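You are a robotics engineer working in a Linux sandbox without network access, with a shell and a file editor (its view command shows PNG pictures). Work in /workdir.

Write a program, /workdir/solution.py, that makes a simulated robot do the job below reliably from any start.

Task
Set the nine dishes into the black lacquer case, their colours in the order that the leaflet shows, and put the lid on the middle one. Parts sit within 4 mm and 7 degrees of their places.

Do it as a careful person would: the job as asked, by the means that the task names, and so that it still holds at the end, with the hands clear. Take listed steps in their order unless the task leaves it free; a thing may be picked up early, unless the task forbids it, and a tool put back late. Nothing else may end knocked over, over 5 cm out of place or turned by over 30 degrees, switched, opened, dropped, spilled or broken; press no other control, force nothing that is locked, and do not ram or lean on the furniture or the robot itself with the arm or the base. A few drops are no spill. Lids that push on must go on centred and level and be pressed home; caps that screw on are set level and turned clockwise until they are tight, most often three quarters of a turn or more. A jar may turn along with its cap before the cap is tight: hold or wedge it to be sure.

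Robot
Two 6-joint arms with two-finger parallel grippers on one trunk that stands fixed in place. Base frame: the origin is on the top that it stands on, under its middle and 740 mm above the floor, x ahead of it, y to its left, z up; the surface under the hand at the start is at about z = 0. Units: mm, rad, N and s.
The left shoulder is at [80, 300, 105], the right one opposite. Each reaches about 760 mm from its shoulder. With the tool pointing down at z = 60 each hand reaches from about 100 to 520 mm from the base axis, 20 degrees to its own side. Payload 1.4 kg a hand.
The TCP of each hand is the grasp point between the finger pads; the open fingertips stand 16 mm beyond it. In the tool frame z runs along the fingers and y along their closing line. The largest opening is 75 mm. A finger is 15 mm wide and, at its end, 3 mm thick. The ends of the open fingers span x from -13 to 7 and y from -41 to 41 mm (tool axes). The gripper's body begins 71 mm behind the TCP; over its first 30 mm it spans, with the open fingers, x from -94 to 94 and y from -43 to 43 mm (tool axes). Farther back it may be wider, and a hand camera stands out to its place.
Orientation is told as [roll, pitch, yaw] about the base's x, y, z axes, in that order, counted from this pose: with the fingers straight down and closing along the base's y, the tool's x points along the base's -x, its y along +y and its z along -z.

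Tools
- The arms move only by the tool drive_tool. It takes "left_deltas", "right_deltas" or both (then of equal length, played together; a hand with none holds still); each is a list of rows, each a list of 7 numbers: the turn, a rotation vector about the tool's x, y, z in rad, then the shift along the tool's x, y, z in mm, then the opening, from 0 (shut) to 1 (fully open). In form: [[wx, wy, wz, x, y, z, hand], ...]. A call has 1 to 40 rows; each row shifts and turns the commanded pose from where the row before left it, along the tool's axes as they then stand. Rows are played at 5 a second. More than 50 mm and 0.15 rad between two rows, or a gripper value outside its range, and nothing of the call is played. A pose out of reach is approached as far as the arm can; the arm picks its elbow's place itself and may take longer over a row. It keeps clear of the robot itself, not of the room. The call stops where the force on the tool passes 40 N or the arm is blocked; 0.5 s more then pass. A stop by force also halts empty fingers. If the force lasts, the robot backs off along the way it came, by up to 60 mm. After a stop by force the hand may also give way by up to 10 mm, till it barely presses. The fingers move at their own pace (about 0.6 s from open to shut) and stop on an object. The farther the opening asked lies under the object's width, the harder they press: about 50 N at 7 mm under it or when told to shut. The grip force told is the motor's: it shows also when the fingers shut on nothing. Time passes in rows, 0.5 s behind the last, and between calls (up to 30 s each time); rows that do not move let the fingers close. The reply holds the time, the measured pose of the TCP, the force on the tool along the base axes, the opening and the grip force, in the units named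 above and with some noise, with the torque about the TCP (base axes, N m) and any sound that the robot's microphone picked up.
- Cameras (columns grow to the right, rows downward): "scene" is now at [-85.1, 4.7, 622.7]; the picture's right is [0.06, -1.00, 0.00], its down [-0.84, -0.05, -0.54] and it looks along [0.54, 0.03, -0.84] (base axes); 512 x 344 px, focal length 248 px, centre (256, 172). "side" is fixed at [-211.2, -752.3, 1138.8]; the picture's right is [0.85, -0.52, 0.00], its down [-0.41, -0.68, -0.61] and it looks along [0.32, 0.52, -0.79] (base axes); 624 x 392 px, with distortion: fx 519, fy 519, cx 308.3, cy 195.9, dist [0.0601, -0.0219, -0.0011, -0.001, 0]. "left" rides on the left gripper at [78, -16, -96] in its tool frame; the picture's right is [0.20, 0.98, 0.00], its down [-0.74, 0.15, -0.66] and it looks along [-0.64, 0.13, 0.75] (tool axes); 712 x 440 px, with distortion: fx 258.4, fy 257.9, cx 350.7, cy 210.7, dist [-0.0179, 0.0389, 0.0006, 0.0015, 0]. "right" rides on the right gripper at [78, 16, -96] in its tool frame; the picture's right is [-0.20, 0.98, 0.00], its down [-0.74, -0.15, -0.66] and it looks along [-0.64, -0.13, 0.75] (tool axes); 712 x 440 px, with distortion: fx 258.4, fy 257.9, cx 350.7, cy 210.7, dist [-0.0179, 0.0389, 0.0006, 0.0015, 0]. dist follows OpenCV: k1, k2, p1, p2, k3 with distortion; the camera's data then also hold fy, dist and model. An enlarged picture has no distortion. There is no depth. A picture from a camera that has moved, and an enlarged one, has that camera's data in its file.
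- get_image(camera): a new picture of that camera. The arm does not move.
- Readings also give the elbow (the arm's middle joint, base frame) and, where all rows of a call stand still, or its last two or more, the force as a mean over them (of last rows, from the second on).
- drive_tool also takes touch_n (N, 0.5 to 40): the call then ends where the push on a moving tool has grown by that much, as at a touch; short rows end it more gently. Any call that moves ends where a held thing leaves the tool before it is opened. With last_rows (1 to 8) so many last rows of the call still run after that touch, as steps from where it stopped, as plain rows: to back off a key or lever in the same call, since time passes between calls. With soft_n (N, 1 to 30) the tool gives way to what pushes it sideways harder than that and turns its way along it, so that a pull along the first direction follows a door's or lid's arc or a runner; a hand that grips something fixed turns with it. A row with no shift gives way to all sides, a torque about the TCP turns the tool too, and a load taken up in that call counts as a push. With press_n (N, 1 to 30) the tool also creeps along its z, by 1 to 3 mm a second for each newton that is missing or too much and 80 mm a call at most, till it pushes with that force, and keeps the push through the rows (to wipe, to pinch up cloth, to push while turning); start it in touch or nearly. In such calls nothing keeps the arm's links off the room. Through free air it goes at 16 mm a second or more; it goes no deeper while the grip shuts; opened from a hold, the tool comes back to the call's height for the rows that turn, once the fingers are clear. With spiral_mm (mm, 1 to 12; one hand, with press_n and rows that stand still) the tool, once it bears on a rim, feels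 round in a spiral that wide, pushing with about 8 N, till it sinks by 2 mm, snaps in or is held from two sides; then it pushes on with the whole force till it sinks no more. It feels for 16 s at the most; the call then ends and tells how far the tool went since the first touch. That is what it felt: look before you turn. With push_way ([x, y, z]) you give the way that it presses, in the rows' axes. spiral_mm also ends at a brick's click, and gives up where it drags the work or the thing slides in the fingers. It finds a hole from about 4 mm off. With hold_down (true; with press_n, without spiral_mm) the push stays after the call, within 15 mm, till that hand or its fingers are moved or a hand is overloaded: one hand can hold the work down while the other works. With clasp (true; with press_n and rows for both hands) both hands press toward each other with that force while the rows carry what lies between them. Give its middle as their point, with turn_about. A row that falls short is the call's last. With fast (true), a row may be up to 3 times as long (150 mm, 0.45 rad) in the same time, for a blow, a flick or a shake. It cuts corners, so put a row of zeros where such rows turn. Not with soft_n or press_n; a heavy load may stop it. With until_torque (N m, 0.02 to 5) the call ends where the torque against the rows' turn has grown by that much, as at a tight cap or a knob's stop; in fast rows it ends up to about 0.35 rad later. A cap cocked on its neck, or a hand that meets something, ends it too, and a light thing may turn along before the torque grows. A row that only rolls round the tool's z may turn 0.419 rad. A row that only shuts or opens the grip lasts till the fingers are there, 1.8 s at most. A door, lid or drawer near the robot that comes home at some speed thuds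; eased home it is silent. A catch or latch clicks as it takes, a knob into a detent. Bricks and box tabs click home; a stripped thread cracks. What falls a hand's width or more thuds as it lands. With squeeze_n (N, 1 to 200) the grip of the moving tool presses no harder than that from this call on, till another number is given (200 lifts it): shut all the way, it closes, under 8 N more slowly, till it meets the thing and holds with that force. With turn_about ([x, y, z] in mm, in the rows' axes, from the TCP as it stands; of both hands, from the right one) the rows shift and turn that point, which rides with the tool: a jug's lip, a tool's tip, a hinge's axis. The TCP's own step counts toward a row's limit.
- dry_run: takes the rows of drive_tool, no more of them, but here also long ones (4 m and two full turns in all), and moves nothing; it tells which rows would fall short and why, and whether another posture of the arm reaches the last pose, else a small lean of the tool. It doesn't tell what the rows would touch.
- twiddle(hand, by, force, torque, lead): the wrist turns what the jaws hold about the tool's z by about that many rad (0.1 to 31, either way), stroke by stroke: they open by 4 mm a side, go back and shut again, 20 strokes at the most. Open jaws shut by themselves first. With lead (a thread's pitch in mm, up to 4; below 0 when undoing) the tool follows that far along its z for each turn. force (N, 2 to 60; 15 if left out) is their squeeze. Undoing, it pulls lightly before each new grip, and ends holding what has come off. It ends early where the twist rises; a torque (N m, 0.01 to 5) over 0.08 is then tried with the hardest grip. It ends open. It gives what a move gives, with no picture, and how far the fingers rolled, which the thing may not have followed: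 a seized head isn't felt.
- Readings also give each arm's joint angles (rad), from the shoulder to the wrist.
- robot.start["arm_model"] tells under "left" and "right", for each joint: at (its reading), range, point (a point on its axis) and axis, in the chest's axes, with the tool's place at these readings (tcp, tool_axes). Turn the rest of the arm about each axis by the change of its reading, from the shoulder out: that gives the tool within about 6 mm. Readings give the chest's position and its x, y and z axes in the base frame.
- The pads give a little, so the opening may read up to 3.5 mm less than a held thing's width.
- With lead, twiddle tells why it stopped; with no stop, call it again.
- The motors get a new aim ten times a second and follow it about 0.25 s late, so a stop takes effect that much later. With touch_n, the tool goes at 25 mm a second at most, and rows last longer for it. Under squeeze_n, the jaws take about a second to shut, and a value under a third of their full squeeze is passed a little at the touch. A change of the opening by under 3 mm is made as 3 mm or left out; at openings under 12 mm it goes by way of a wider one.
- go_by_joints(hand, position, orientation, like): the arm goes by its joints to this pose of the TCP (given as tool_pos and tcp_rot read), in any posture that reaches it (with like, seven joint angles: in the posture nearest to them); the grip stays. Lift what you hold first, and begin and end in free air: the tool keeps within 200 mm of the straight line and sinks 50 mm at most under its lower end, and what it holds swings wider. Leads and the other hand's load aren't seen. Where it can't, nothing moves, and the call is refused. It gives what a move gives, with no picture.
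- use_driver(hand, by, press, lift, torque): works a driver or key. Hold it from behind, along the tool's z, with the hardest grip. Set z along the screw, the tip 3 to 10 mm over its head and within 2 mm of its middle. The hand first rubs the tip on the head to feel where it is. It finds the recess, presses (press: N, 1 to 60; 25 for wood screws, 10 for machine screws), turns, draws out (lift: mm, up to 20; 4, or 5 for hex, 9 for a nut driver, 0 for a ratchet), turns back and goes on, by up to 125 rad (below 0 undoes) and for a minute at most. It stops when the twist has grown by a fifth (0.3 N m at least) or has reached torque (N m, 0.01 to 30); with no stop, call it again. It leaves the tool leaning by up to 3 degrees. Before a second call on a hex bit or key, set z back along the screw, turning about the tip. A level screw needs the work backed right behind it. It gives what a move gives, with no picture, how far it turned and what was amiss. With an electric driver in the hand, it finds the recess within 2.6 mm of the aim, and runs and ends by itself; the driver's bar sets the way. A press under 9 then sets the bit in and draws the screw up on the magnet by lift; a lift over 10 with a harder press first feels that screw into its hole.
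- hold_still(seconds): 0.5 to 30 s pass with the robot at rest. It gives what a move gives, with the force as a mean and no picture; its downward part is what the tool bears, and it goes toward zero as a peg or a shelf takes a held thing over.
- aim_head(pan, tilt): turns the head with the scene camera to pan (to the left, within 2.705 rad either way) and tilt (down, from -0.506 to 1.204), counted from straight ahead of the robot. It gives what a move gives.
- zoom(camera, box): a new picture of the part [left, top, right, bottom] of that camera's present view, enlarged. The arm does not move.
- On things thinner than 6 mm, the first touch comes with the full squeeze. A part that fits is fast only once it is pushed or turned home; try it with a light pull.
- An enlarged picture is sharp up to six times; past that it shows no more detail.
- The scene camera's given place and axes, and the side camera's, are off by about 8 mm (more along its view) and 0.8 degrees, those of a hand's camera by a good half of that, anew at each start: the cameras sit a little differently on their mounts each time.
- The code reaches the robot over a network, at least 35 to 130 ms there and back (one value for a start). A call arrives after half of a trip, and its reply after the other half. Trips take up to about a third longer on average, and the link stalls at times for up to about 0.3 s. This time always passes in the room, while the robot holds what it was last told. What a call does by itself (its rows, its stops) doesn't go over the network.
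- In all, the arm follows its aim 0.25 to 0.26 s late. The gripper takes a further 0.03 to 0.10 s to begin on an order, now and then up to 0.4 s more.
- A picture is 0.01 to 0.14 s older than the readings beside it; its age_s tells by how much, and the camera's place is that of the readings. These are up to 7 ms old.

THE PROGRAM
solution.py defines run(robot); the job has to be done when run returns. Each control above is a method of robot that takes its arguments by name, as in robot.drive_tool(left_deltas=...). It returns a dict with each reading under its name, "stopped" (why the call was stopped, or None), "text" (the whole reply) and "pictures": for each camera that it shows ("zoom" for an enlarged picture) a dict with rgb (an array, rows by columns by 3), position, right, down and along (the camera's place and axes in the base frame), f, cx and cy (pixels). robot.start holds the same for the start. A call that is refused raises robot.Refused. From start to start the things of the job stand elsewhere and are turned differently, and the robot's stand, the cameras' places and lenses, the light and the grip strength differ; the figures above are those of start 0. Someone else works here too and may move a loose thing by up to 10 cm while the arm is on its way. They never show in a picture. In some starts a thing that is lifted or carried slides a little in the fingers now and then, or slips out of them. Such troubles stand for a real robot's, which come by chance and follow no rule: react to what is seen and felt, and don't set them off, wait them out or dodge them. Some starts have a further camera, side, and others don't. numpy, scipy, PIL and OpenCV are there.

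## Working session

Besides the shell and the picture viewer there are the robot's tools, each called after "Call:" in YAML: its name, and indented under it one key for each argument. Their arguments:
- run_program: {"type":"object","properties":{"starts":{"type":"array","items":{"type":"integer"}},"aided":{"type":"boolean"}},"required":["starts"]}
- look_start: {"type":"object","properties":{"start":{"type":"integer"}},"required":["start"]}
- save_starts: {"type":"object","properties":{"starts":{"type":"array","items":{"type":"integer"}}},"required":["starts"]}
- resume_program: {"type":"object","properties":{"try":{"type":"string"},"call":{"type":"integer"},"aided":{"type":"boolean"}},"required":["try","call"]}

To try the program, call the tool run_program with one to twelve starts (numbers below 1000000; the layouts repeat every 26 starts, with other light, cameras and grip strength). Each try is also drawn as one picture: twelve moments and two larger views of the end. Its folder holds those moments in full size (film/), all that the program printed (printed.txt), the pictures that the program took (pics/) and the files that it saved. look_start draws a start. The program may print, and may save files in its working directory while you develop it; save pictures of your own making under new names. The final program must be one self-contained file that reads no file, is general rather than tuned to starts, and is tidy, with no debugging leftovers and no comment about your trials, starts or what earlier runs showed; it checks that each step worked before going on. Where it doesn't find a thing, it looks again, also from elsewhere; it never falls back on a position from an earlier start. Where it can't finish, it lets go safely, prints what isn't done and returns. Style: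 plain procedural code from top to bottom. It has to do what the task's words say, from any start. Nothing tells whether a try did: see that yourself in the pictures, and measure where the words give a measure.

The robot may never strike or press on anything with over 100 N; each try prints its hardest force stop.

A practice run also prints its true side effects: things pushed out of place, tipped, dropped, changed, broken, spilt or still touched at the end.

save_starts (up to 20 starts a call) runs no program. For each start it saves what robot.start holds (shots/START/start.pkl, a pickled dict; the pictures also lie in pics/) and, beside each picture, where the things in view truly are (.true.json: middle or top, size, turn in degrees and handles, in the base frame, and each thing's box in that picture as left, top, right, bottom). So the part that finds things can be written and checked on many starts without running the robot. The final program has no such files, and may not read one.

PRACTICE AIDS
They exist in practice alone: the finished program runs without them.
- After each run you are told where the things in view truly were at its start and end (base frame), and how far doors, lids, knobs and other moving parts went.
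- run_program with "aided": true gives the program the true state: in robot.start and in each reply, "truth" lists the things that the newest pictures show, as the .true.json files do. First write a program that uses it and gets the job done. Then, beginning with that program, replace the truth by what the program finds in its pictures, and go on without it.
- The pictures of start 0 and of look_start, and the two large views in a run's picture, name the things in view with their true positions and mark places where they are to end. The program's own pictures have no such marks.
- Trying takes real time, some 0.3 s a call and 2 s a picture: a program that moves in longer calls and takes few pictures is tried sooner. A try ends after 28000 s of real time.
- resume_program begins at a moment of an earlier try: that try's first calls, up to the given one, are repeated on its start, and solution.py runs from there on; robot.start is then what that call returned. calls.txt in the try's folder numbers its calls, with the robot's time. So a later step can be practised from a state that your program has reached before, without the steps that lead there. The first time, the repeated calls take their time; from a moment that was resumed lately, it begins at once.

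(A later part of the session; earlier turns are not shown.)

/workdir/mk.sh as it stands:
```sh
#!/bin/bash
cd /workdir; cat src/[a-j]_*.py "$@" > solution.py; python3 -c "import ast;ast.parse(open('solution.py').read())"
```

Call:
run_program:
  starts: [160,163,166,169,172,175,178,181,183,187]
  aided: false

```text
start 160: the program ran to its end; ended at 879 s after 470 calls; force stops 0; side effects: none; picture: runs/020_start160/film.png
truly, at the start (base frame, mm): lacquer case middle [367.0, -47.0, 9.0], turned -95.0 degrees; carrot dish middle [270.0, -253.0, 26.0], turned -179.0 degrees; cucumber dish middle [265.0, 167.0, 26.0], turned -79.0 degrees; egg yolk dish middle [238.0, 420.0, 26.0], turned -84.0 degrees; beef dish middle [268.0, -345.0, 26.0], turned 86.0 degrees; egg white dish middle [367.0, -395.0, 26.0], turned 100.0 degrees; pepper dish middle [258.0, 276.0, 26.0], turned 98.0 degrees; mushroom dish middle [235.0, -452.0, 26.0], turned 119.0 degrees; radish dish middle [385.0, 348.0, 26.0], turned -162.0 degrees; wheat wrap dish middle [382.0, 175.0, 32.0], turned 167.0 degrees; inlaid lid middle [373.0, -255.0, 24.0], turned -102.0 degrees; dish board middle [305.0, 279.0, 4.0], turned -87.0 degrees; dish board middle [315.0, -345.0, 4.0], turned -90.0 degrees; nine dishes leaflet middle [615.0, -51.0, 133.0], turned -87.0 degrees
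truly, at the end (base frame, mm): lacquer case middle [367.0, -46.0, 9.0], turned -95.0 degrees; carrot dish middle [294.0, -40.0, 24.0], turned -94.0 degrees; cucumber dish middle [312.0, -95.0, 24.0], turned -50.0 degrees; egg yolk dish middle [362.0, -120.0, 24.0], turned -5.0 degrees; beef dish middle [416.0, -102.0, 24.0], turned 41.0 degrees; egg white dish middle [442.0, -53.0, 24.0], turned 85.0 degrees; pepper dish middle [425.0, 2.0, 24.0], turned 131.0 degrees; mushroom dish middle [376.0, 27.0, 24.0], turned 176.0 degrees; radish dish middle [320.0, 11.0, 24.0], turned -139.0 degrees; wheat wrap dish middle [368.0, -46.0, 30.0], turned 175.0 degrees; inlaid lid middle [368.0, -47.0, 63.0], turned -50.0 degrees
Done: the nine dishes are in the case and the lid is on the middle one.

start 163: the program ran to its end; ended at 974 s after 513 calls; force stops 0; side effects: none; picture: runs/020_start163/film.png
truly, at the start (base frame, mm): lacquer case middle [335.0, 10.0, 9.0], turned -90.0 degrees; carrot dish middle [221.0, -174.0, 26.0], turned 137.0 degrees; cucumber dish middle [283.0, 188.0, 26.0], turned -80.0 degrees; egg yolk dish middle [220.0, 418.0, 26.0], turned -77.0 degrees; beef dish middle [298.0, -308.0, 26.0], turned 160.0 degrees; egg white dish middle [397.0, -358.0, 26.0], turned -76.0 degrees; pepper dish middle [279.0, 298.0, 26.0], turned 97.0 degrees; mushroom dish middle [327.0, -469.0, 24.0], turned -81.0 degrees; radish dish middle [341.0, 457.0, 26.0], turned -97.0 degrees; wheat wrap dish middle [387.0, 213.0, 32.0], turned -78.0 degrees; inlaid lid middle [373.0, -205.0, 24.0], turned -102.0 degrees; dish board middle [325.0, 300.0, 4.0], turned -88.0 degrees; dish board middle [315.0, -295.0, 4.0], turned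 -90.0 degrees; nine dishes leaflet middle [594.0, 60.0, 133.0], turned -87.0 degrees
truly, at the end (base frame, mm): lacquer case middle [334.0, 10.0, 9.0], turned -90.0 degrees; carrot dish middle [259.0, 10.0, 24.0], turned -90.0 degrees; cucumber dish middle [283.0, -41.0, 24.0], turned -45.0 degrees; egg yolk dish middle [335.0, -64.0, 24.0], turned 0.0 degrees; beef dish middle [386.0, -42.0, 24.0], turned 46.0 degrees; egg white dish middle [408.0, 10.0, 24.0], turned 90.0 degrees; pepper dish middle [387.0, 62.0, 24.0], turned 136.0 degrees; mushroom dish middle [335.0, 84.0, 24.0], turned -179.0 degrees; radish dish middle [282.0, 62.0, 24.0], turned -135.0 degrees; wheat wrap dish middle [333.0, 10.0, 30.0], turned -135.0 degrees; inlaid lid middle [333.0, 10.0, 63.0], turned -90.0 degrees
Done: the nine dishes are in the case and the lid is on the middle one.

start 166: the program ran to its end; ended at 932 s after 508 calls; force stops 0; side effects: none; picture: runs/020_start166/film.png
truly, at the start (base frame, mm): lacquer case middle [343.0, 3.0, 9.0], turned -94.0 degrees; carrot dish middle [219.0, -184.0, 26.0], turned -112.0 degrees; cucumber dish middle [270.0, 209.0, 26.0], turned -87.0 degrees; egg yolk dish middle [372.0, 475.0, 26.0], turned 115.0 degrees; beef dish middle [264.0, -300.0, 26.0], turned 85.0 degrees; egg white dish middle [362.0, -352.0, 26.0], turned 99.0 degrees; pepper dish middle [280.0, 318.0, 26.0], turned 90.0 degrees; mushroom dish middle [326.0, -469.0, 25.0], turned -67.0 degrees; radish dish middle [205.0, 458.0, 22.0], turned 53.0 degrees; wheat wrap dish middle [377.0, 220.0, 32.0], turned -85.0 degrees; inlaid lid middle [370.0, -212.0, 24.0], turned -103.0 degrees; dish board middle [327.0, 314.0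, 4.0], turned -95.0 degrees; dish board middle [311.0, -301.0, 4.0], turned -91.0 degrees; nine dishes leaflet middle [603.0, -55.0, 133.0], turned -85.0 degrees
truly, at the end (base frame, mm): lacquer case middle [343.0, 3.0, 9.0], turned -94.0 degrees; carrot dish middle [269.0, 8.0, 24.0], turned -95.0 degrees; cucumber dish middle [287.0, -44.0, 24.0], turned -50.0 degrees; egg yolk dish middle [339.0, -71.0, 24.0], turned -4.0 degrees; beef dish middle [391.0, -54.0, 24.0], turned 40.0 degrees; egg white dish middle [417.0, -4.0, 24.0], turned 85.0 degrees; pepper dish middle [398.0, 51.0, 24.0], turned 131.0 degrees; mushroom dish middle [348.0, 77.0, 24.0], turned 176.0 degrees; radish dish middle [294.0, 59.0, 24.0], turned -139.0 degrees; wheat wrap dish middle [342.0, 3.0, 30.0], turned -140.0 degrees; inlaid lid middle [342.0, 2.0, 63.0], turned -94.0 degrees
Done: the nine dishes are in the case and the lid is on the middle one.

start 169: the program ran to its end; ended at 981 s after 524 calls; force stops 0; side effects: none; picture: runs/020_start169/film.png
truly, at the start (base frame, mm): lacquer case middle [330.0, 8.0, 9.0], turned -102.0 degrees; carrot dish middle [226.0, -191.0, 26.0], turned 39.0 degrees; cucumber dish middle [289.0, 215.0, 26.0], turned -76.0 degrees; egg yolk dish middle [233.0, 439.0, 26.0], turned 169.0 degrees; beef dish middle [263.0, -319.0, 26.0], turned 94.0 degrees; egg white dish middle [382.0, -329.0, 26.0], turned 100.0 degrees; pepper dish middle [277.0, 324.0, 26.0], turned 101.0 degrees; mushroom dish middle [235.0, -449.0, 26.0], turned 145.0 degrees; radish dish middle [362.0, 421.0, 26.0], turned 144.0 degrees; wheat wrap dish middle [385.0, 270.0, 32.0], turned -11.0 degrees; inlaid lid middle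 [355.0, -216.0, 24.0], turned -94.0 degrees; dish board middle [324.0, 329.0, 4.0], turned -84.0 degrees; dish board middle [310.0, -313.0, 4.0], turned -82.0 degrees; nine dishes leaflet middle [595.0, 11.0, 133.0], turned -85.0 degrees
truly, at the end (base frame, mm): lacquer case middle [331.0, 8.0, 9.0], turned -102.0 degrees; carrot dish middle [258.0, 23.0, 24.0], turned -102.0 degrees; cucumber dish middle [269.0, -33.0, 24.0], turned -56.0 degrees; egg yolk dish middle [317.0, -64.0, 24.0], turned -12.0 degrees; beef dish middle [372.0, -54.0, 24.0], turned 33.0 degrees; egg white dish middle [403.0, -6.0, 24.0], turned 79.0 degrees; pepper dish middle [393.0, 48.0, 24.0], turned 124.0 degrees; mushroom dish middle [347.0, 79.0, 24.0], turned 169.0 degrees; radish dish middle [290.0, 69.0, 24.0], turned -146.0 degrees; wheat wrap dish middle [329.0, 8.0, 30.0], turned -57.0 degrees; inlaid lid middle [328.0, 8.0, 63.0], turned -57.0 degrees
Done: the nine dishes are in the case and the lid is on the middle one.

start 172: the program ran to its end; ended at 999 s after 593 calls; force stops 0; side effects: none; picture: runs/020_start172/film.png
truly, at the start (base frame, mm): lacquer case middle [324.0, 86.0, 9.0], turned -87.0 degrees; carrot dish middle [240.0, -108.0, 26.0], turned -29.0 degrees; cucumber dish middle [267.0, 292.0, 26.0], turned -81.0 degrees; egg yolk dish middle [185.0, 375.0, 22.0], turned 88.0 degrees; beef dish middle [276.0, -211.0, 26.0], turned 88.0 degrees; egg white dish middle [383.0, -266.0, 26.0], turned 138.0 degrees; pepper dish middle [265.0, 402.0, 26.0], turned 96.0 degrees; mushroom dish middle [249.0, -316.0, 26.0], turned 9.0 degrees; radish dish middle [350.0, 551.0, 26.0], turned -172.0 degrees; wheat wrap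 dish middle [371.0, 313.0, 32.0], turned -79.0 degrees; inlaid lid middle [378.0, -127.0, 24.0], turned 149.0 degrees; dish board middle [323.0, -209.0, 4.0], turned -88.0 degrees; dish board middle [312.0, 402.0, 4.0], turned -89.0 degrees
truly, at the end (base frame, mm): lacquer case middle [324.0, 87.0, 9.0], turned -86.0 degrees; carrot dish middle [250.0, 81.0, 24.0], turned -87.0 degrees; cucumber dish middle [276.0, 30.0, 24.0], turned -42.0 degrees; egg yolk dish middle [330.0, 13.0, 24.0], turned 3.0 degrees; beef dish middle [380.0, 39.0, 24.0], turned 49.0 degrees; egg white dish middle [398.0, 90.0, 24.0], turned 94.0 degrees; pepper dish middle [372.0, 142.0, 24.0], turned 140.0 degrees; mushroom dish middle [319.0, 159.0, 24.0], turned -174.0 degrees; radish dish middle [268.0, 135.0, 24.0], turned -131.0 degrees; wheat wrap dish middle [324.0, 86.0, 30.0], turned -85.0 degrees; inlaid lid middle [324.0, 86.0, 63.0], turned -176.0 degrees; dish board middle [312.0, 402.0, 4.0], turned -89.0 degrees
Done: the nine dishes are in the case and the lid is on the middle one.

start 175: the program ran to its end; ended at 895 s after 493 calls; force stops 0; side effects: none; picture: runs/020_start175/film.png
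truly, at the start (base frame, mm): lacquer case middle [350.0, 29.0, 9.0], turned -92.0 degrees; carrot dish middle [251.0, -162.0, 26.0], turned -153.0 degrees; cucumber dish middle [288.0, 220.0, 26.0], turned -74.0 degrees; egg yolk dish middle [303.0, 432.0, 26.0], turned 177.0 degrees; beef dish middle [257.0, -291.0, 26.0], turned 85.0 degrees; egg white dish middle [376.0, -333.0, 26.0], turned 109.0 degrees; pepper dish middle [273.0, 329.0, 26.0], turned 103.0 degrees; mushroom dish middle [318.0, -450.0, 26.0], turned -106.0 degrees; radish dish middle [428.0, 438.0, 23.0], turned -129.0 degrees; wheat wrap dish middle [396.0, 307.0, 32.0], turned 29.0 degrees; inlaid lid middle [387.0, -213.0, 24.0], turned 122.0 degrees; dish board middle [320.0, 336.0, 4.0], turned -82.0 degrees; dish board middle [304.0, -291.0, 4.0], turned -91.0 degrees; nine dishes leaflet middle [606.0, 14.0, 133.0], turned -86.0 degrees
truly, at the end (base frame, mm): lacquer case middle [350.0, 29.0, 9.0], turned -92.0 degrees; carrot dish middle [276.0, 31.0, 24.0], turned -92.0 degrees; cucumber dish middle [297.0, -21.0, 24.0], turned -47.0 degrees; egg yolk dish middle [348.0, -45.0, 24.0], turned -2.0 degrees; beef dish middle [401.0, -25.0, 24.0], turned 43.0 degrees; egg white dish middle [425.0, 25.0, 24.0], turned 88.0 degrees; pepper dish middle [405.0, 79.0, 24.0], turned 133.0 degrees; mushroom dish middle [354.0, 103.0, 24.0], turned 178.0 degrees; radish dish middle [300.0, 82.0, 24.0], turned -137.0 degrees; wheat wrap dish middle [353.0, 29.0, 30.0], turned -1.0 degrees; inlaid lid middle [352.0, 29.0, 63.0], turned 134.0 degrees
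Done: the nine dishes are in the case and the lid is on the middle one.

start 178: the program ran to its end; ended at 1307 s after 708 calls; force stops 0; side effects: none; picture: runs/020_start178/film.png
truly, at the start (base frame, mm): lacquer case middle [368.0, 9.0, 9.0], turned -88.0 degrees; carrot dish middle [231.0, -186.0, 26.0], turned -156.0 degrees; cucumber dish middle [268.0, 203.0, 26.0], turned -84.0 degrees; egg yolk dish middle [226.0, 440.0, 26.0], turned -130.0 degrees; beef dish middle [260.0, -309.0, 26.0], turned 107.0 degrees; egg white dish middle [367.0, -345.0, 26.0], turned 100.0 degrees; pepper dish middle [330.0, 320.0, 26.0], turned -5.0 degrees; mushroom dish middle [245.0, -451.0, 26.0], turned 163.0 degrees; radish dish middle [354.0, 465.0, 26.0], turned -66.0 degrees; wheat wrap dish middle [392.0, 212.0, 32.0], turned -112.0 degrees; inlaid lid middle [373.0, -205.0, 24.0], turned -102.0 degrees; dish board middle [320.0, 311.0, 4.0], turned -92.0 degrees; dish board middle [315.0, -295.0, 4.0], turned -90.0 degrees; nine dishes leaflet middle [601.0, 77.0, 133.0], turned -90.0 degrees
truly, at the end (base frame, mm): lacquer case middle [369.0, 9.0, 9.0], turned -88.0 degrees; carrot dish middle [296.0, 7.0, 24.0], turned -88.0 degrees; cucumber dish middle [318.0, -45.0, 24.0], turned -44.0 degrees; egg yolk dish middle [371.0, -65.0, 24.0], turned 1.0 degrees; beef dish middle [423.0, -42.0, 24.0], turned 47.0 degrees; egg white dish middle [442.0, 8.0, 24.0], turned 92.0 degrees; pepper dish middle [420.0, 62.0, 24.0], turned 136.0 degrees; mushroom dish middle [366.0, 82.0, 24.0], turned -178.0 degrees; radish dish middle [315.0, 60.0, 24.0], turned -134.0 degrees; wheat wrap dish middle [369.0, 9.0, 30.0], turned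 -134.0 degrees; inlaid lid middle [368.0, 8.0, 63.0], turned -89.0 degrees
Done: the nine dishes are in the case and the lid is on the middle one.

start 181: the program ran to its end; ended at 854 s after 484 calls; force stops 0; side effects: none; picture: runs/020_start181/film.png
truly, at the start (base frame, mm): lacquer case middle [335.0, 10.0, 9.0], turned -90.0 degrees; carrot dish middle [234.0, -163.0, 26.0], turned -151.0 degrees; cucumber dish middle [266.0, 199.0, 26.0], turned -85.0 degrees; egg yolk dish middle [247.0, 463.0, 26.0], turned 141.0 degrees; beef dish middle [277.0, -294.0, 26.0], turned 83.0 degrees; egg white dish middle [373.0, -349.0, 26.0], turned 97.0 degrees; pepper dish middle [271.0, 309.0, 26.0], turned 92.0 degrees; mushroom dish middle [197.0, -436.0, 24.0], turned -33.0 degrees; radish dish middle [402.0, 396.0, 26.0], turned -102.0 degrees; wheat wrap dish middle [385.0, 234.0, 32.0], turned 2.0 degrees; inlaid lid middle [395.0, -215.0, 24.0], turned -136.0 degrees; dish board middle [324.0, -296.0, 4.0], turned -93.0 degrees; dish board middle [318.0, 307.0, 4.0], turned -93.0 degrees; nine dishes leaflet middle [586.0, 96.0, 133.0], turned -88.0 degrees
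truly, at the end (base frame, mm): lacquer case middle [335.0, 10.0, 9.0], turned -90.0 degrees; carrot dish middle [262.0, 11.0, 24.0], turned -90.0 degrees; cucumber dish middle [281.0, -41.0, 24.0], turned -45.0 degrees; egg yolk dish middle [334.0, -63.0, 24.0], turned 0.0 degrees; beef dish middle [387.0, -41.0, 24.0], turned 45.0 degrees; egg white dish middle [410.0, 12.0, 24.0], turned 90.0 degrees; pepper dish middle [386.0, 63.0, 24.0], turned 135.0 degrees; mushroom dish middle [336.0, 84.0, 24.0], turned -180.0 degrees; radish dish middle [283.0, 63.0, 24.0], turned -135.0 degrees; wheat wrap dish middle [335.0, 10.0, 30.0], turned -1.0 degrees; inlaid lid middle [335.0, 10.0, 63.0], turned -91.0 degrees
Done: the nine dishes are in the case and the lid is on the middle one.

start 183: the program ran to its end; ended at 1015 s after 569 calls; force stops 1, the hardest at 40 N; side effects: none; picture: runs/020_start183/film.png
truly, at the start (base frame, mm): lacquer case middle [302.0, -42.0, 9.0], turned -94.0 degrees; carrot dish middle [180.0, -264.0, 26.0], turned 142.0 degrees; cucumber dish middle [222.0, 159.0, 26.0], turned -84.0 degrees; egg yolk dish middle [208.0, 421.0, 26.0], turned 8.0 degrees; beef dish middle [215.0, -380.0, 26.0], turned 46.0 degrees; egg white dish middle [317.0, -395.0, 26.0], turned 100.0 degrees; pepper dish middle [251.0, 301.0, 26.0], turned 83.0 degrees; mushroom dish middle [258.0, -521.0, 23.0], turned 154.0 degrees; radish dish middle [351.0, 407.0, 26.0], turned 67.0 degrees; wheat wrap dish middle [327.0, 176.0, 32.0], turned -82.0 degrees; inlaid lid middle [323.0, -255.0, 24.0], turned -102.0 degrees; dish board middle [272.0, 268.0, 4.0], turned -92.0 degrees; dish board middle [265.0, -345.0,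 4.0], turned -90.0 degrees; nine dishes leaflet middle [568.0, 73.0, 133.0], turned -94.0 degrees
truly, at the end (base frame, mm): lacquer case middle [302.0, -42.0, 9.0], turned -94.0 degrees; carrot dish middle [229.0, -37.0, 24.0], turned -94.0 degrees; cucumber dish middle [248.0, -90.0, 24.0], turned -49.0 degrees; egg yolk dish middle [298.0, -115.0, 24.0], turned -4.0 degrees; beef dish middle [352.0, -97.0, 24.0], turned 41.0 degrees; egg white dish middle [376.0, -47.0, 24.0], turned 87.0 degrees; pepper dish middle [357.0, 8.0, 24.0], turned 132.0 degrees; mushroom dish middle [308.0, 32.0, 24.0], turned 177.0 degrees; radish dish middle [253.0, 15.0, 24.0], turned -139.0 degrees; wheat wrap dish middle [302.0, -41.0, 30.0], turned -138.0 degrees; inlaid lid middle [302.0, -42.0, 63.0], turned -49.0 degrees; dish board middle [265.0, -345.0, 4.0], turned -90.0 degrees
Done: the nine dishes are in the case and the lid is on the middle one.

start 187: the program ran to its end; ended at 862 s after 468 calls; force stops 0; side effects: none; picture: runs/020_start187/film.png
truly, at the start (base frame, mm): lacquer case middle [335.0, 10.0, 9.0], turned -90.0 degrees; carrot dish middle [236.0, -165.0, 26.0], turned -164.0 degrees; cucumber dish middle [276.0, 231.0, 26.0], turned -90.0 degrees; egg yolk dish middle [329.0, 474.0, 26.0], turned -80.0 degrees; beef dish middle [263.0, -294.0, 26.0], turned 89.0 degrees; egg white dish middle [389.0, -329.0, 26.0], turned -175.0 degrees; pepper dish middle [291.0, 340.0, 26.0], turned 87.0 degrees; mushroom dish middle [312.0, -446.0, 26.0], turned -28.0 degrees; radish dish middle [433.0, 384.0, 26.0], turned 169.0 degrees; wheat wrap dish middle [398.0, 198.0, 32.0], turned 42.0 degrees; inlaid lid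 middle [371.0, -220.0, 24.0], turned -122.0 degrees; dish board middle [338.0, 333.0, 4.0], turned -98.0 degrees; dish board middle [310.0, -292.0, 4.0], turned -87.0 degrees; nine dishes leaflet middle [604.0, 92.0, 133.0], turned -92.0 degrees
truly, at the end (base frame, mm): lacquer case middle [335.0, 10.0, 9.0], turned -90.0 degrees; carrot dish middle [262.0, 10.0, 24.0], turned -90.0 degrees; cucumber dish middle [283.0, -42.0, 24.0], turned -46.0 degrees; egg yolk dish middle [335.0, -62.0, 24.0], turned -1.0 degrees; beef dish middle [387.0, -42.0, 24.0], turned 46.0 degrees; egg white dish middle [409.0, 11.0, 24.0], turned 90.0 degrees; pepper dish middle [388.0, 62.0, 24.0], turned 135.0 degrees; mushroom dish middle [337.0, 85.0, 24.0], turned 180.0 degrees; radish dish middle [283.0, 64.0, 24.0], turned -135.0 degrees; wheat wrap dish middle [336.0, 11.0, 30.0], turned 44.0 degrees; inlaid lid middle [335.0, 10.0, 63.0], turned -91.0 degrees
Done: the nine dishes are in the case and the lid is on the middle one.
```

```bash
cd /workdir && ls runs/020_start183 && cat > chk.py <<'E'
import numpy as np
def check(name,rows):
    cx,cy,cyaw=rows[0];out=[];worst=0;wy=0
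    for i,(x,y,z,yaw) in enumerate(rows[1:]):
        a=np.radians(cyaw+45*i)
        gx,gy=(cx+74*np.sin(a),cy-74*np.cos(a)) if i<8 else (cx,cy)
        gz=[24]*8+[30,63]
        d=np.linalg.norm([x-gx,y-gy,z-gz[i]]);p=360 if i<8 else 45
        dy=(yaw-cyaw-45*i+p/2)%p-p/2
        out.append(f'{d:.1f}');worst=max(worst,d);wy=max(wy,abs(dy))
    print(name,' '.join(out),'| worst',round(worst,1),'mm',wy,'deg')
def parse(txt):
    for line in txt.strip().split('\n'):
        name,rest=line.split(':');check(name,[tuple(map(float,r.split())) for r in rest.split(';')])
E
python3 - <<'E'
from chk import parse
parse('''
160:367 -46 -95;294 -40 24 -94;312 -95 24 -50;362 -120 24 -5;416 -102 24 41;442 -53 24 85;425 2 24 131;376 27 24 176;320 11 24 -139;368 -46 30 175;368 -47 63 -50
163:334 10 -90;259 10 24 -90;283 -41 24 -45;335 -64 24 0;386 -42 24 46;408 10 24 90;387 62 24 136;335 84 24 -179;282 62 24 -135;333 10 30 -135;333 10 63 -90
166:343 3 -94;269 8 24 -95;287 -44 24 -50;339 -71 24 -4;391 -54 24 40;417 -4 24 85;398 51 24 131;348 77 24 176;294 59 24 -139;342 3 30 -140;342 2 63 -94
169:331 8 -102;258 23 24 -102;269 -33 24 -56;317 -64 24 -12;372 -54 24 33;403 -6 24 79;393 48 24 124;347 79 24 169;290 69 24 -146;329 8 30 -57;328 8 63 -57
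172:324 87 -86;250 81 24 -87;276 30 24 -42;330 13 24 3;380 39 24 49;398 90 24 94;372 142 24 140;319 159 24 -174;268 135 24 -131;324 86 30 -85;324 86 63 -176
175:350 29 -92;276 31 24 -92;297 -21 24 -47;348 -45 24 -2;401 -25 24 43;425 25 24 88;405 79 24 133;354 103 24 178;300 82 24 -137;353 29 30 -1;352 29 63 134
178:369 9 -88;296 7 24 -88;318 -45 24 -44;371 -65 24 1;423 -42 24 47;442 8 24 92;420 62 24 136;366 82 24 -178;315 60 24 -134;369 9 30 -134;368 8 63 -89
181:335 10 -90;262 11 24 -90;281 -41 24 -45;334 -63 24 0;387 -41 24 45;410 12 24 90;386 63 24 135;336 84 24 -180;283 63 24 -135;335 10 30 -1;335 10 63 -91
183:302 -42 -94;229 -37 24 -94;248 -90 24 -49;298 -115 24 -4;352 -97 24 41;376 -47 24 87;357 8 24 132;308 32 24 177;253 15 24 -139;302 -41 30 -138;302 -42 63 -49
187:335 10 -90;262 10 24 -90;283 -42 24 -46;335 -62 24 -1;387 -42 24 46;409 11 24 90;388 62 24 135;337 85 24 180;283 64 24 -135;336 11 30 44;335 10 63 -91
''')
E
head -5 runs/020_start183/calls.txt | cut -c1-250; for r in runs/020_*; do echo $r; grep -n -i -E "stopped|left the|thud|go_by_joints" $r/calls.txt | cut -c1-220; done
```

```text
calls.txt
film
film.png
pics
printed.txt
solution.py
160 0.8 2.2 1.5 1.6 1.4 1.4 2.6 0.6 1.0 1.4 | worst 2.6 mm 1.0 deg
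163 1.0 1.9 1.0 0.5 0.0 0.7 1.0 0.5 1.0 1.0 | worst 1.9 mm 1.0 deg
166 0.2 1.6 1.2 1.3 1.8 1.0 0.2 0.5 1.0 1.4 | worst 1.8 mm 1.0 deg
169 0.7 0.7 1.4 0.7 1.4 0.3 1.5 1.3 2.0 3.0 | worst 3.0 mm 1.0 deg
172 0.9 1.3 0.9 0.6 2.2 1.0 1.8 0.6 1.0 1.0 | worst 2.2 mm 2.0 deg
175 0.6 1.2 0.6 0.5 1.8 1.0 1.4 1.2 3.0 2.0 | worst 3.0 mm 1.0 deg
178 1.1 0.5 0.6 0.5 3.7 1.2 1.0 0.5 0.0 1.4 | worst 3.7 mm 1.0 deg
181 1.4 2.1 1.4 1.4 2.2 1.5 1.0 0.7 0.0 0.0 | worst 2.2 mm 1.0 deg
183 0.8 1.9 1.4 1.7 0.2 1.7 0.9 1.2 1.0 0.0 | worst 1.9 mm 1.0 deg
187 1.0 0.5 2.0 0.5 1.0 0.7 2.2 1.7 1.4 0.0 | worst 2.2 mm 1.0 deg
1 0.1 s get_image
2 8.8 s drive_tool
3 10.2 s drive_tool
4 10.3 s get_image
5 19.0 s drive_tool
runs/020_start160
428:428 793.8 s go_by_joints
runs/020_start163
33:33 69.9 s go_by_joints
runs/020_start166
runs/020_start169
runs/020_start172
runs/020_start175
runs/020_start178
runs/020_start181
182:182 339.8 s go_by_joints
runs/020_start183
400:400 737.4 s go_by_joints
528:528 954.7 s go_by_joints
runs/020_start187
```

View /workdir/runs/020_start183/film.png

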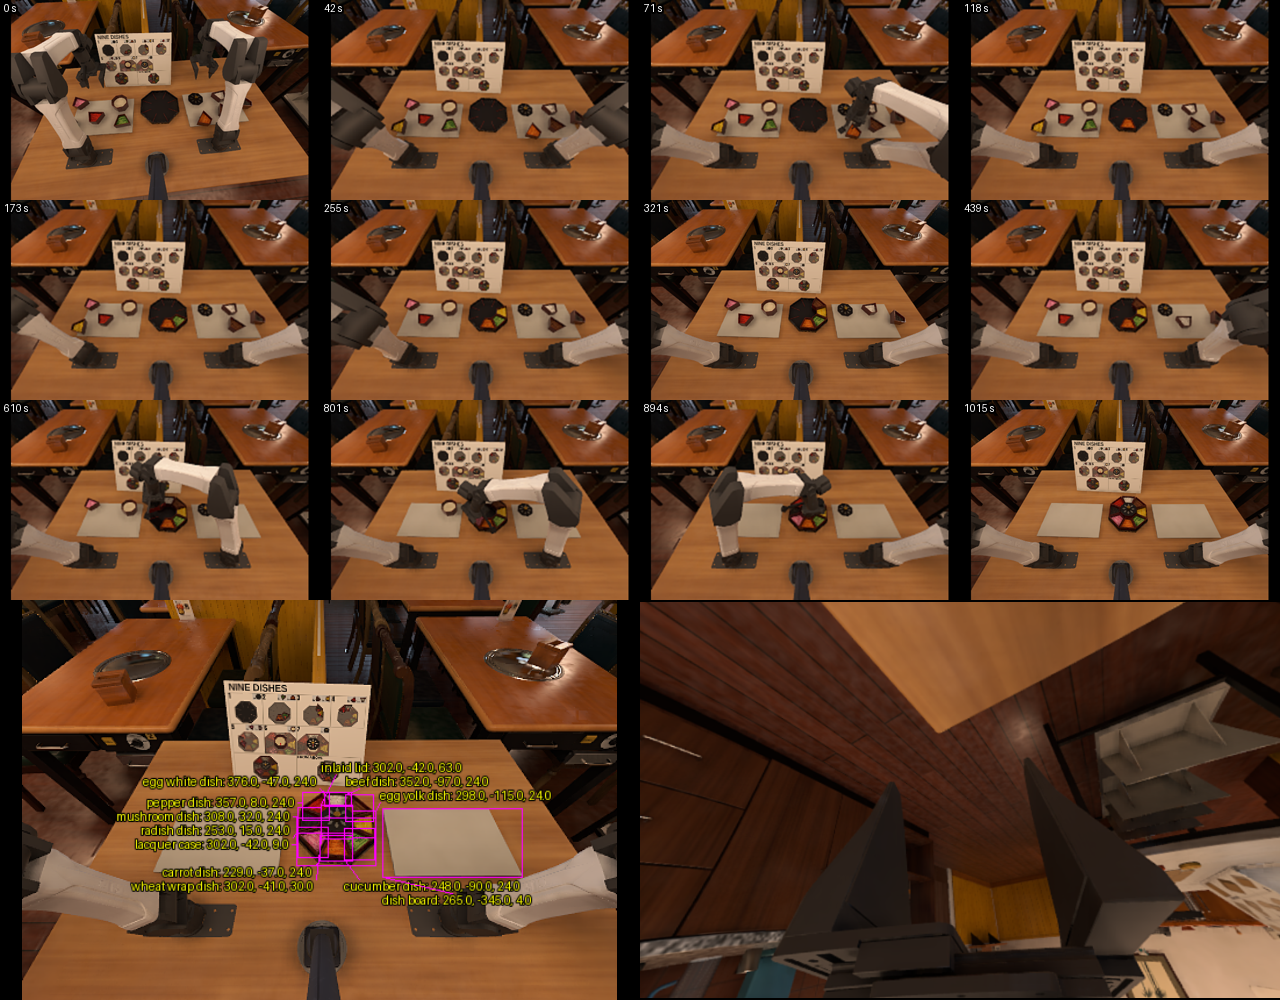

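```bash
cd /workdir && ls runs/020_start183/pics | head -8; ls runs/020_start183/pics | wc -l; ls runs/020_start183/film; sed -n 385,402p runs/020_start183/calls.txt; echo; sed -n 512,530p runs/020_start183/calls.txt; echo; sed -n 415,430p runs/020_start160/calls.txt; echo; sed -n 20,35p runs/020_start163/calls.txt; echo; sed -n 168,184p runs/020_start181/calls.txt; cat mont.py
```

```text
000_left.json
000_left.png
000_right.json
000_right.png
000_scene.json
000_scene.png
000_side.json
000_side.png
454
00_0s.png
01_42s.png
02_71s.png
03_118s.png
04_173s.png
05_255s.png
06_321s.png
07_439s.png
08_610s.png
09_801s.png
10_894s.png
11_1015s.png
385 710.6 s drive_tool
386 710.7 s get_image
387 712.1 s drive_tool
388 712.2 s get_image
389 713.6 s drive_tool
390 713.7 s get_image
391 715.4 s drive_tool
392 715.4 s get_image
393 716.6 s drive_tool
394 718.4 s drive_tool
395 720.9 s drive_tool
396 721.0 s get_image
397 722.8 s drive_tool
398 731.4 s drive_tool
399 736.6 s drive_tool
400 737.4 s go_by_joints
401 737.5 s zoom
402 738.1 s zoom

512 928.9 s drive_tool
513 929.0 s get_image
514 931.1 s drive_tool
515 931.2 s get_image
516 932.2 s drive_tool
517 932.3 s get_image
518 934.2 s drive_tool
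519 934.3 s get_image
520 935.4 s drive_tool
521 935.4 s get_image
522 937.9 s drive_tool
523 940.0 s drive_tool
524 941.2 s drive_tool
525 941.3 s get_image
526 950.1 s drive_tool
527 953.9 s drive_tool
528 954.7 s go_by_joints
529 954.8 s zoom
530 955.2 s zoom

415 771.6 s drive_tool
416 771.7 s get_image
417 773.8 s drive_tool
418 773.9 s get_image
419 774.9 s drive_tool
420 775.0 s get_image
421 777.0 s drive_tool
422 777.1 s get_image
423 779.5 s drive_tool
424 781.7 s drive_tool
425 781.8 s get_image
426 790.5 s drive_tool
427 793.0 s drive_tool
428 793.8 s go_by_joints
429 793.9 s zoom
430 794.4 s zoom

20 45.4 s drive_tool
21 45.6 s get_image
22 47.5 s drive_tool
23 47.6 s get_image
24 49.7 s drive_tool
25 49.8 s get_image
26 50.9 s drive_tool
27 51.0 s get_image
28 52.8 s drive_tool
29 55.6 s drive_tool
30 55.7 s get_image
31 64.5 s drive_tool
32 69.1 s drive_tool
33 69.9 s go_by_joints
34 70.0 s zoom
35 70.3 s zoom

168 308.3 s dry_run
169 308.4 s dry_run
170 317.1 s drive_tool
171 319.5 s drive_tool
172 319.6 s get_image
173 321.4 s drive_tool
174 321.5 s get_image
175 323.5 s drive_tool
176 323.6 s get_image
177 325.4 s drive_tool
178 327.8 s drive_tool
179 327.9 s get_image
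180 336.6 s drive_tool
181 339.0 s drive_tool
182 339.8 s go_by_joints
183 339.9 s zoom
184 340.3 s zoom
import sys
from PIL import Image
def mont(files,out,cols=2,w=None):
    ims=[Image.open(f).convert('RGB') if isinstance(f,str) else Image.fromarray(f) for f in files]
    if w: ims=[i.resize((w,int(i.height*w/i.width)),Image.LANCZOS) for i in ims]
    W=max(i.width for i in ims);H=max(i.height for i in ims)
    M=Image.new('RGB',(W*cols,H*((len(ims)+cols-1)//cols)))
    for k,i in enumerate(ims): M.paste(i,((k%cols)*W,(k//cols)*H))
    M.save(out)
if __name__=='__main__':
    mont(sys.argv[4:],sys.argv[1],int(sys.argv[2]),int(sys.argv[3]) or None)
```

```bash
cd /workdir && cp solution.py final_v1.py && md5sum solution.py && ls runs/020_start160/pics | grep -E "^42[0-9]" ; ls runs/020_start163/pics | grep -E "^0[23][0-9]"; ./mk.sh devlog2.py
```

```text
49bc85786497fa2c6e8985fc2ebfc865  solution.py
421_zoom.json
421_zoom.png
422_zoom.json
422_zoom.png
427_left.json
427_left.png
429_left.json
429_left.png
025_right.json
025_right.png
028_right.json
028_right.png
030_right.json
030_right.png
032_right.json
032_right.png
036_right.json
036_right.png
```

Call:
run_program:
  starts: [178,183,169,175]
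  aided: true

```text
start 178: the program ran to its end; ended at 1104 s after 588 calls; force stops 0; side effects: none; picture: runs/021_start178/film.png
truly, at the start (base frame, mm): lacquer case middle [368.0, 9.0, 9.0], turned -88.0 degrees; carrot dish middle [231.0, -186.0, 26.0], turned -156.0 degrees; cucumber dish middle [268.0, 203.0, 26.0], turned -84.0 degrees; egg yolk dish middle [226.0, 440.0, 26.0], turned -130.0 degrees; beef dish middle [260.0, -309.0, 26.0], turned 107.0 degrees; egg white dish middle [367.0, -345.0, 26.0], turned 100.0 degrees; pepper dish middle [330.0, 320.0, 26.0], turned -5.0 degrees; mushroom dish middle [245.0, -451.0, 26.0], turned 163.0 degrees; radish dish middle [354.0, 465.0, 26.0], turned -66.0 degrees; wheat wrap dish middle [392.0, 212.0, 32.0], turned -112.0 degrees; inlaid lid middle [373.0, -205.0, 24.0], turned -102.0 degrees; dish board middle [320.0, 311.0, 4.0], turned -92.0 degrees; dish board middle [315.0, -295.0, 4.0], turned -90.0 degrees; nine dishes leaflet middle [601.0, 77.0, 133.0], turned -90.0 degrees
truly, at the end (base frame, mm): lacquer case middle [369.0, 9.0, 9.0], turned -88.0 degrees; carrot dish middle [295.0, 7.0, 24.0], turned -88.0 degrees; cucumber dish middle [319.0, -46.0, 24.0], turned -44.0 degrees; egg yolk dish middle [372.0, -65.0, 24.0], turned 2.0 degrees; beef dish middle [422.0, -42.0, 24.0], turned 47.0 degrees; egg white dish middle [443.0, 11.0, 24.0], turned 91.0 degrees; pepper dish middle [420.0, 61.0, 24.0], turned 137.0 degrees; mushroom dish middle [367.0, 81.0, 24.0], turned -178.0 degrees; radish dish middle [316.0, 61.0, 24.0], turned -133.0 degrees; wheat wrap dish middle [370.0, 9.0, 30.0], turned -134.0 degrees; inlaid lid middle [369.0, 8.0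, 63.0], turned -89.0 degrees
Done: the nine dishes are in the case and the lid is on the middle one.

start 183: the program ran to its end; ended at 957 s after 529 calls; force stops 0; side effects: none; picture: runs/021_start183/film.png
truly, at the start (base frame, mm): lacquer case middle [302.0, -42.0, 9.0], turned -94.0 degrees; carrot dish middle [180.0, -264.0, 26.0], turned 142.0 degrees; cucumber dish middle [222.0, 159.0, 26.0], turned -84.0 degrees; egg yolk dish middle [208.0, 421.0, 26.0], turned 8.0 degrees; beef dish middle [215.0, -380.0, 26.0], turned 46.0 degrees; egg white dish middle [317.0, -395.0, 26.0], turned 100.0 degrees; pepper dish middle [251.0, 301.0, 26.0], turned 83.0 degrees; mushroom dish middle [258.0, -521.0, 23.0], turned 154.0 degrees; radish dish middle [351.0, 407.0, 26.0], turned 67.0 degrees; wheat wrap dish middle [327.0, 176.0, 32.0], turned -82.0 degrees; inlaid lid middle [323.0, -255.0, 24.0], turned -102.0 degrees; dish board middle [272.0, 268.0, 4.0], turned -92.0 degrees; dish board middle [265.0, -345.0, 4.0], turned -90.0 degrees; nine dishes leaflet middle [568.0, 73.0, 133.0], turned -94.0 degrees
truly, at the end (base frame, mm): lacquer case middle [302.0, -41.0, 9.0], turned -94.0 degrees; carrot dish middle [230.0, -35.0, 24.0], turned -94.0 degrees; cucumber dish middle [247.0, -90.0, 24.0], turned -49.0 degrees; egg yolk dish middle [297.0, -114.0, 24.0], turned -4.0 degrees; beef dish middle [352.0, -97.0, 24.0], turned 41.0 degrees; egg white dish middle [376.0, -47.0, 24.0], turned 86.0 degrees; pepper dish middle [359.0, 6.0, 24.0], turned 131.0 degrees; mushroom dish middle [307.0, 33.0, 24.0], turned 176.0 degrees; radish dish middle [255.0, 15.0, 24.0], turned -138.0 degrees; wheat wrap dish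 middle [301.0, -40.0, 30.0], turned -139.0 degrees; inlaid lid middle [300.0, -40.0, 63.0], turned -49.0 degrees; dish board middle [265.0, -345.0, 4.0], turned -90.0 degrees
Done: the nine dishes are in the case and the lid is on the middle one.

start 169: the program ran to its end; ended at 826 s after 414 calls; force stops 0; side effects: none; picture: runs/021_start169/film.png
truly, at the start (base frame, mm): lacquer case middle [330.0, 8.0, 9.0], turned -102.0 degrees; carrot dish middle [226.0, -191.0, 26.0], turned 39.0 degrees; cucumber dish middle [289.0, 215.0, 26.0], turned -76.0 degrees; egg yolk dish middle [233.0, 439.0, 26.0], turned 169.0 degrees; beef dish middle [263.0, -319.0, 26.0], turned 94.0 degrees; egg white dish middle [382.0, -329.0, 26.0], turned 100.0 degrees; pepper dish middle [277.0, 324.0, 26.0], turned 101.0 degrees; mushroom dish middle [235.0, -449.0, 26.0], turned 145.0 degrees; radish dish middle [362.0, 421.0, 26.0], turned 144.0 degrees; wheat wrap dish middle [385.0, 270.0, 32.0], turned -11.0 degrees; inlaid lid middle [355.0, -216.0, 24.0], turned -94.0 degrees; dish board middle [324.0, 329.0, 4.0], turned -84.0 degrees; dish board middle [310.0, -313.0, 4.0], turned -82.0 degrees; nine dishes leaflet middle [595.0, 11.0, 133.0], turned -85.0 degrees
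truly, at the end (base frame, mm): lacquer case middle [330.0, 8.0, 9.0], turned -102.0 degrees; carrot dish middle [258.0, 23.0, 24.0], turned -102.0 degrees; cucumber dish middle [269.0, -33.0, 24.0], turned -57.0 degrees; egg yolk dish middle [317.0, -63.0, 24.0], turned -12.0 degrees; beef dish middle [372.0, -54.0, 24.0], turned 33.0 degrees; egg white dish middle [403.0, -7.0, 24.0], turned 79.0 degrees; pepper dish middle [392.0, 49.0, 24.0], turned 124.0 degrees; mushroom dish middle [347.0, 79.0, 24.0], turned 169.0 degrees; radish dish middle [291.0, 69.0, 24.0], turned -146.0 degrees; wheat wrap dish middle [330.0, 10.0, 30.0], turned -56.0 degrees; inlaid lid middle [329.0, 11.0, 63.0], turned -56.0 degrees
Done: the nine dishes are in the case and the lid is on the middle one.

start 175: the program ran to its end; ended at 860 s after 454 calls; force stops 0; side effects: none; picture: runs/021_start175/film.png
truly, at the start (base frame, mm): lacquer case middle [350.0, 29.0, 9.0], turned -92.0 degrees; carrot dish middle [251.0, -162.0, 26.0], turned -153.0 degrees; cucumber dish middle [288.0, 220.0, 26.0], turned -74.0 degrees; egg yolk dish middle [303.0, 432.0, 26.0], turned 177.0 degrees; beef dish middle [257.0, -291.0, 26.0], turned 85.0 degrees; egg white dish middle [376.0, -333.0, 26.0], turned 109.0 degrees; pepper dish middle [273.0, 329.0, 26.0], turned 103.0 degrees; mushroom dish middle [318.0, -450.0, 26.0], turned -106.0 degrees; radish dish middle [428.0, 438.0, 23.0], turned -129.0 degrees; wheat wrap dish middle [396.0, 307.0, 32.0], turned 29.0 degrees; inlaid lid middle [387.0, -213.0, 24.0], turned 122.0 degrees; dish board middle [320.0, 336.0, 4.0], turned -82.0 degrees; dish board middle [304.0, -291.0, 4.0], turned -91.0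 degrees; nine dishes leaflet middle [606.0, 14.0, 133.0], turned -86.0 degrees
truly, at the end (base frame, mm): lacquer case middle [350.0, 29.0, 9.0], turned -92.0 degrees; carrot dish middle [277.0, 33.0, 24.0], turned -92.0 degrees; cucumber dish middle [297.0, -21.0, 24.0], turned -48.0 degrees; egg yolk dish middle [349.0, -45.0, 24.0], turned -3.0 degrees; beef dish middle [400.0, -26.0, 24.0], turned 43.0 degrees; egg white dish middle [424.0, 26.0, 24.0], turned 88.0 degrees; pepper dish middle [404.0, 79.0, 24.0], turned 134.0 degrees; mushroom dish middle [352.0, 103.0, 24.0], turned 178.0 degrees; radish dish middle [301.0, 84.0, 24.0], turned -137.0 degrees; wheat wrap dish middle [350.0, 30.0, 30.0], turned -2.0 degrees; inlaid lid middle [349.0, 29.0, 63.0], turned 133.0 degrees
Done: the nine dishes are in the case and the lid is on the middle one.
```

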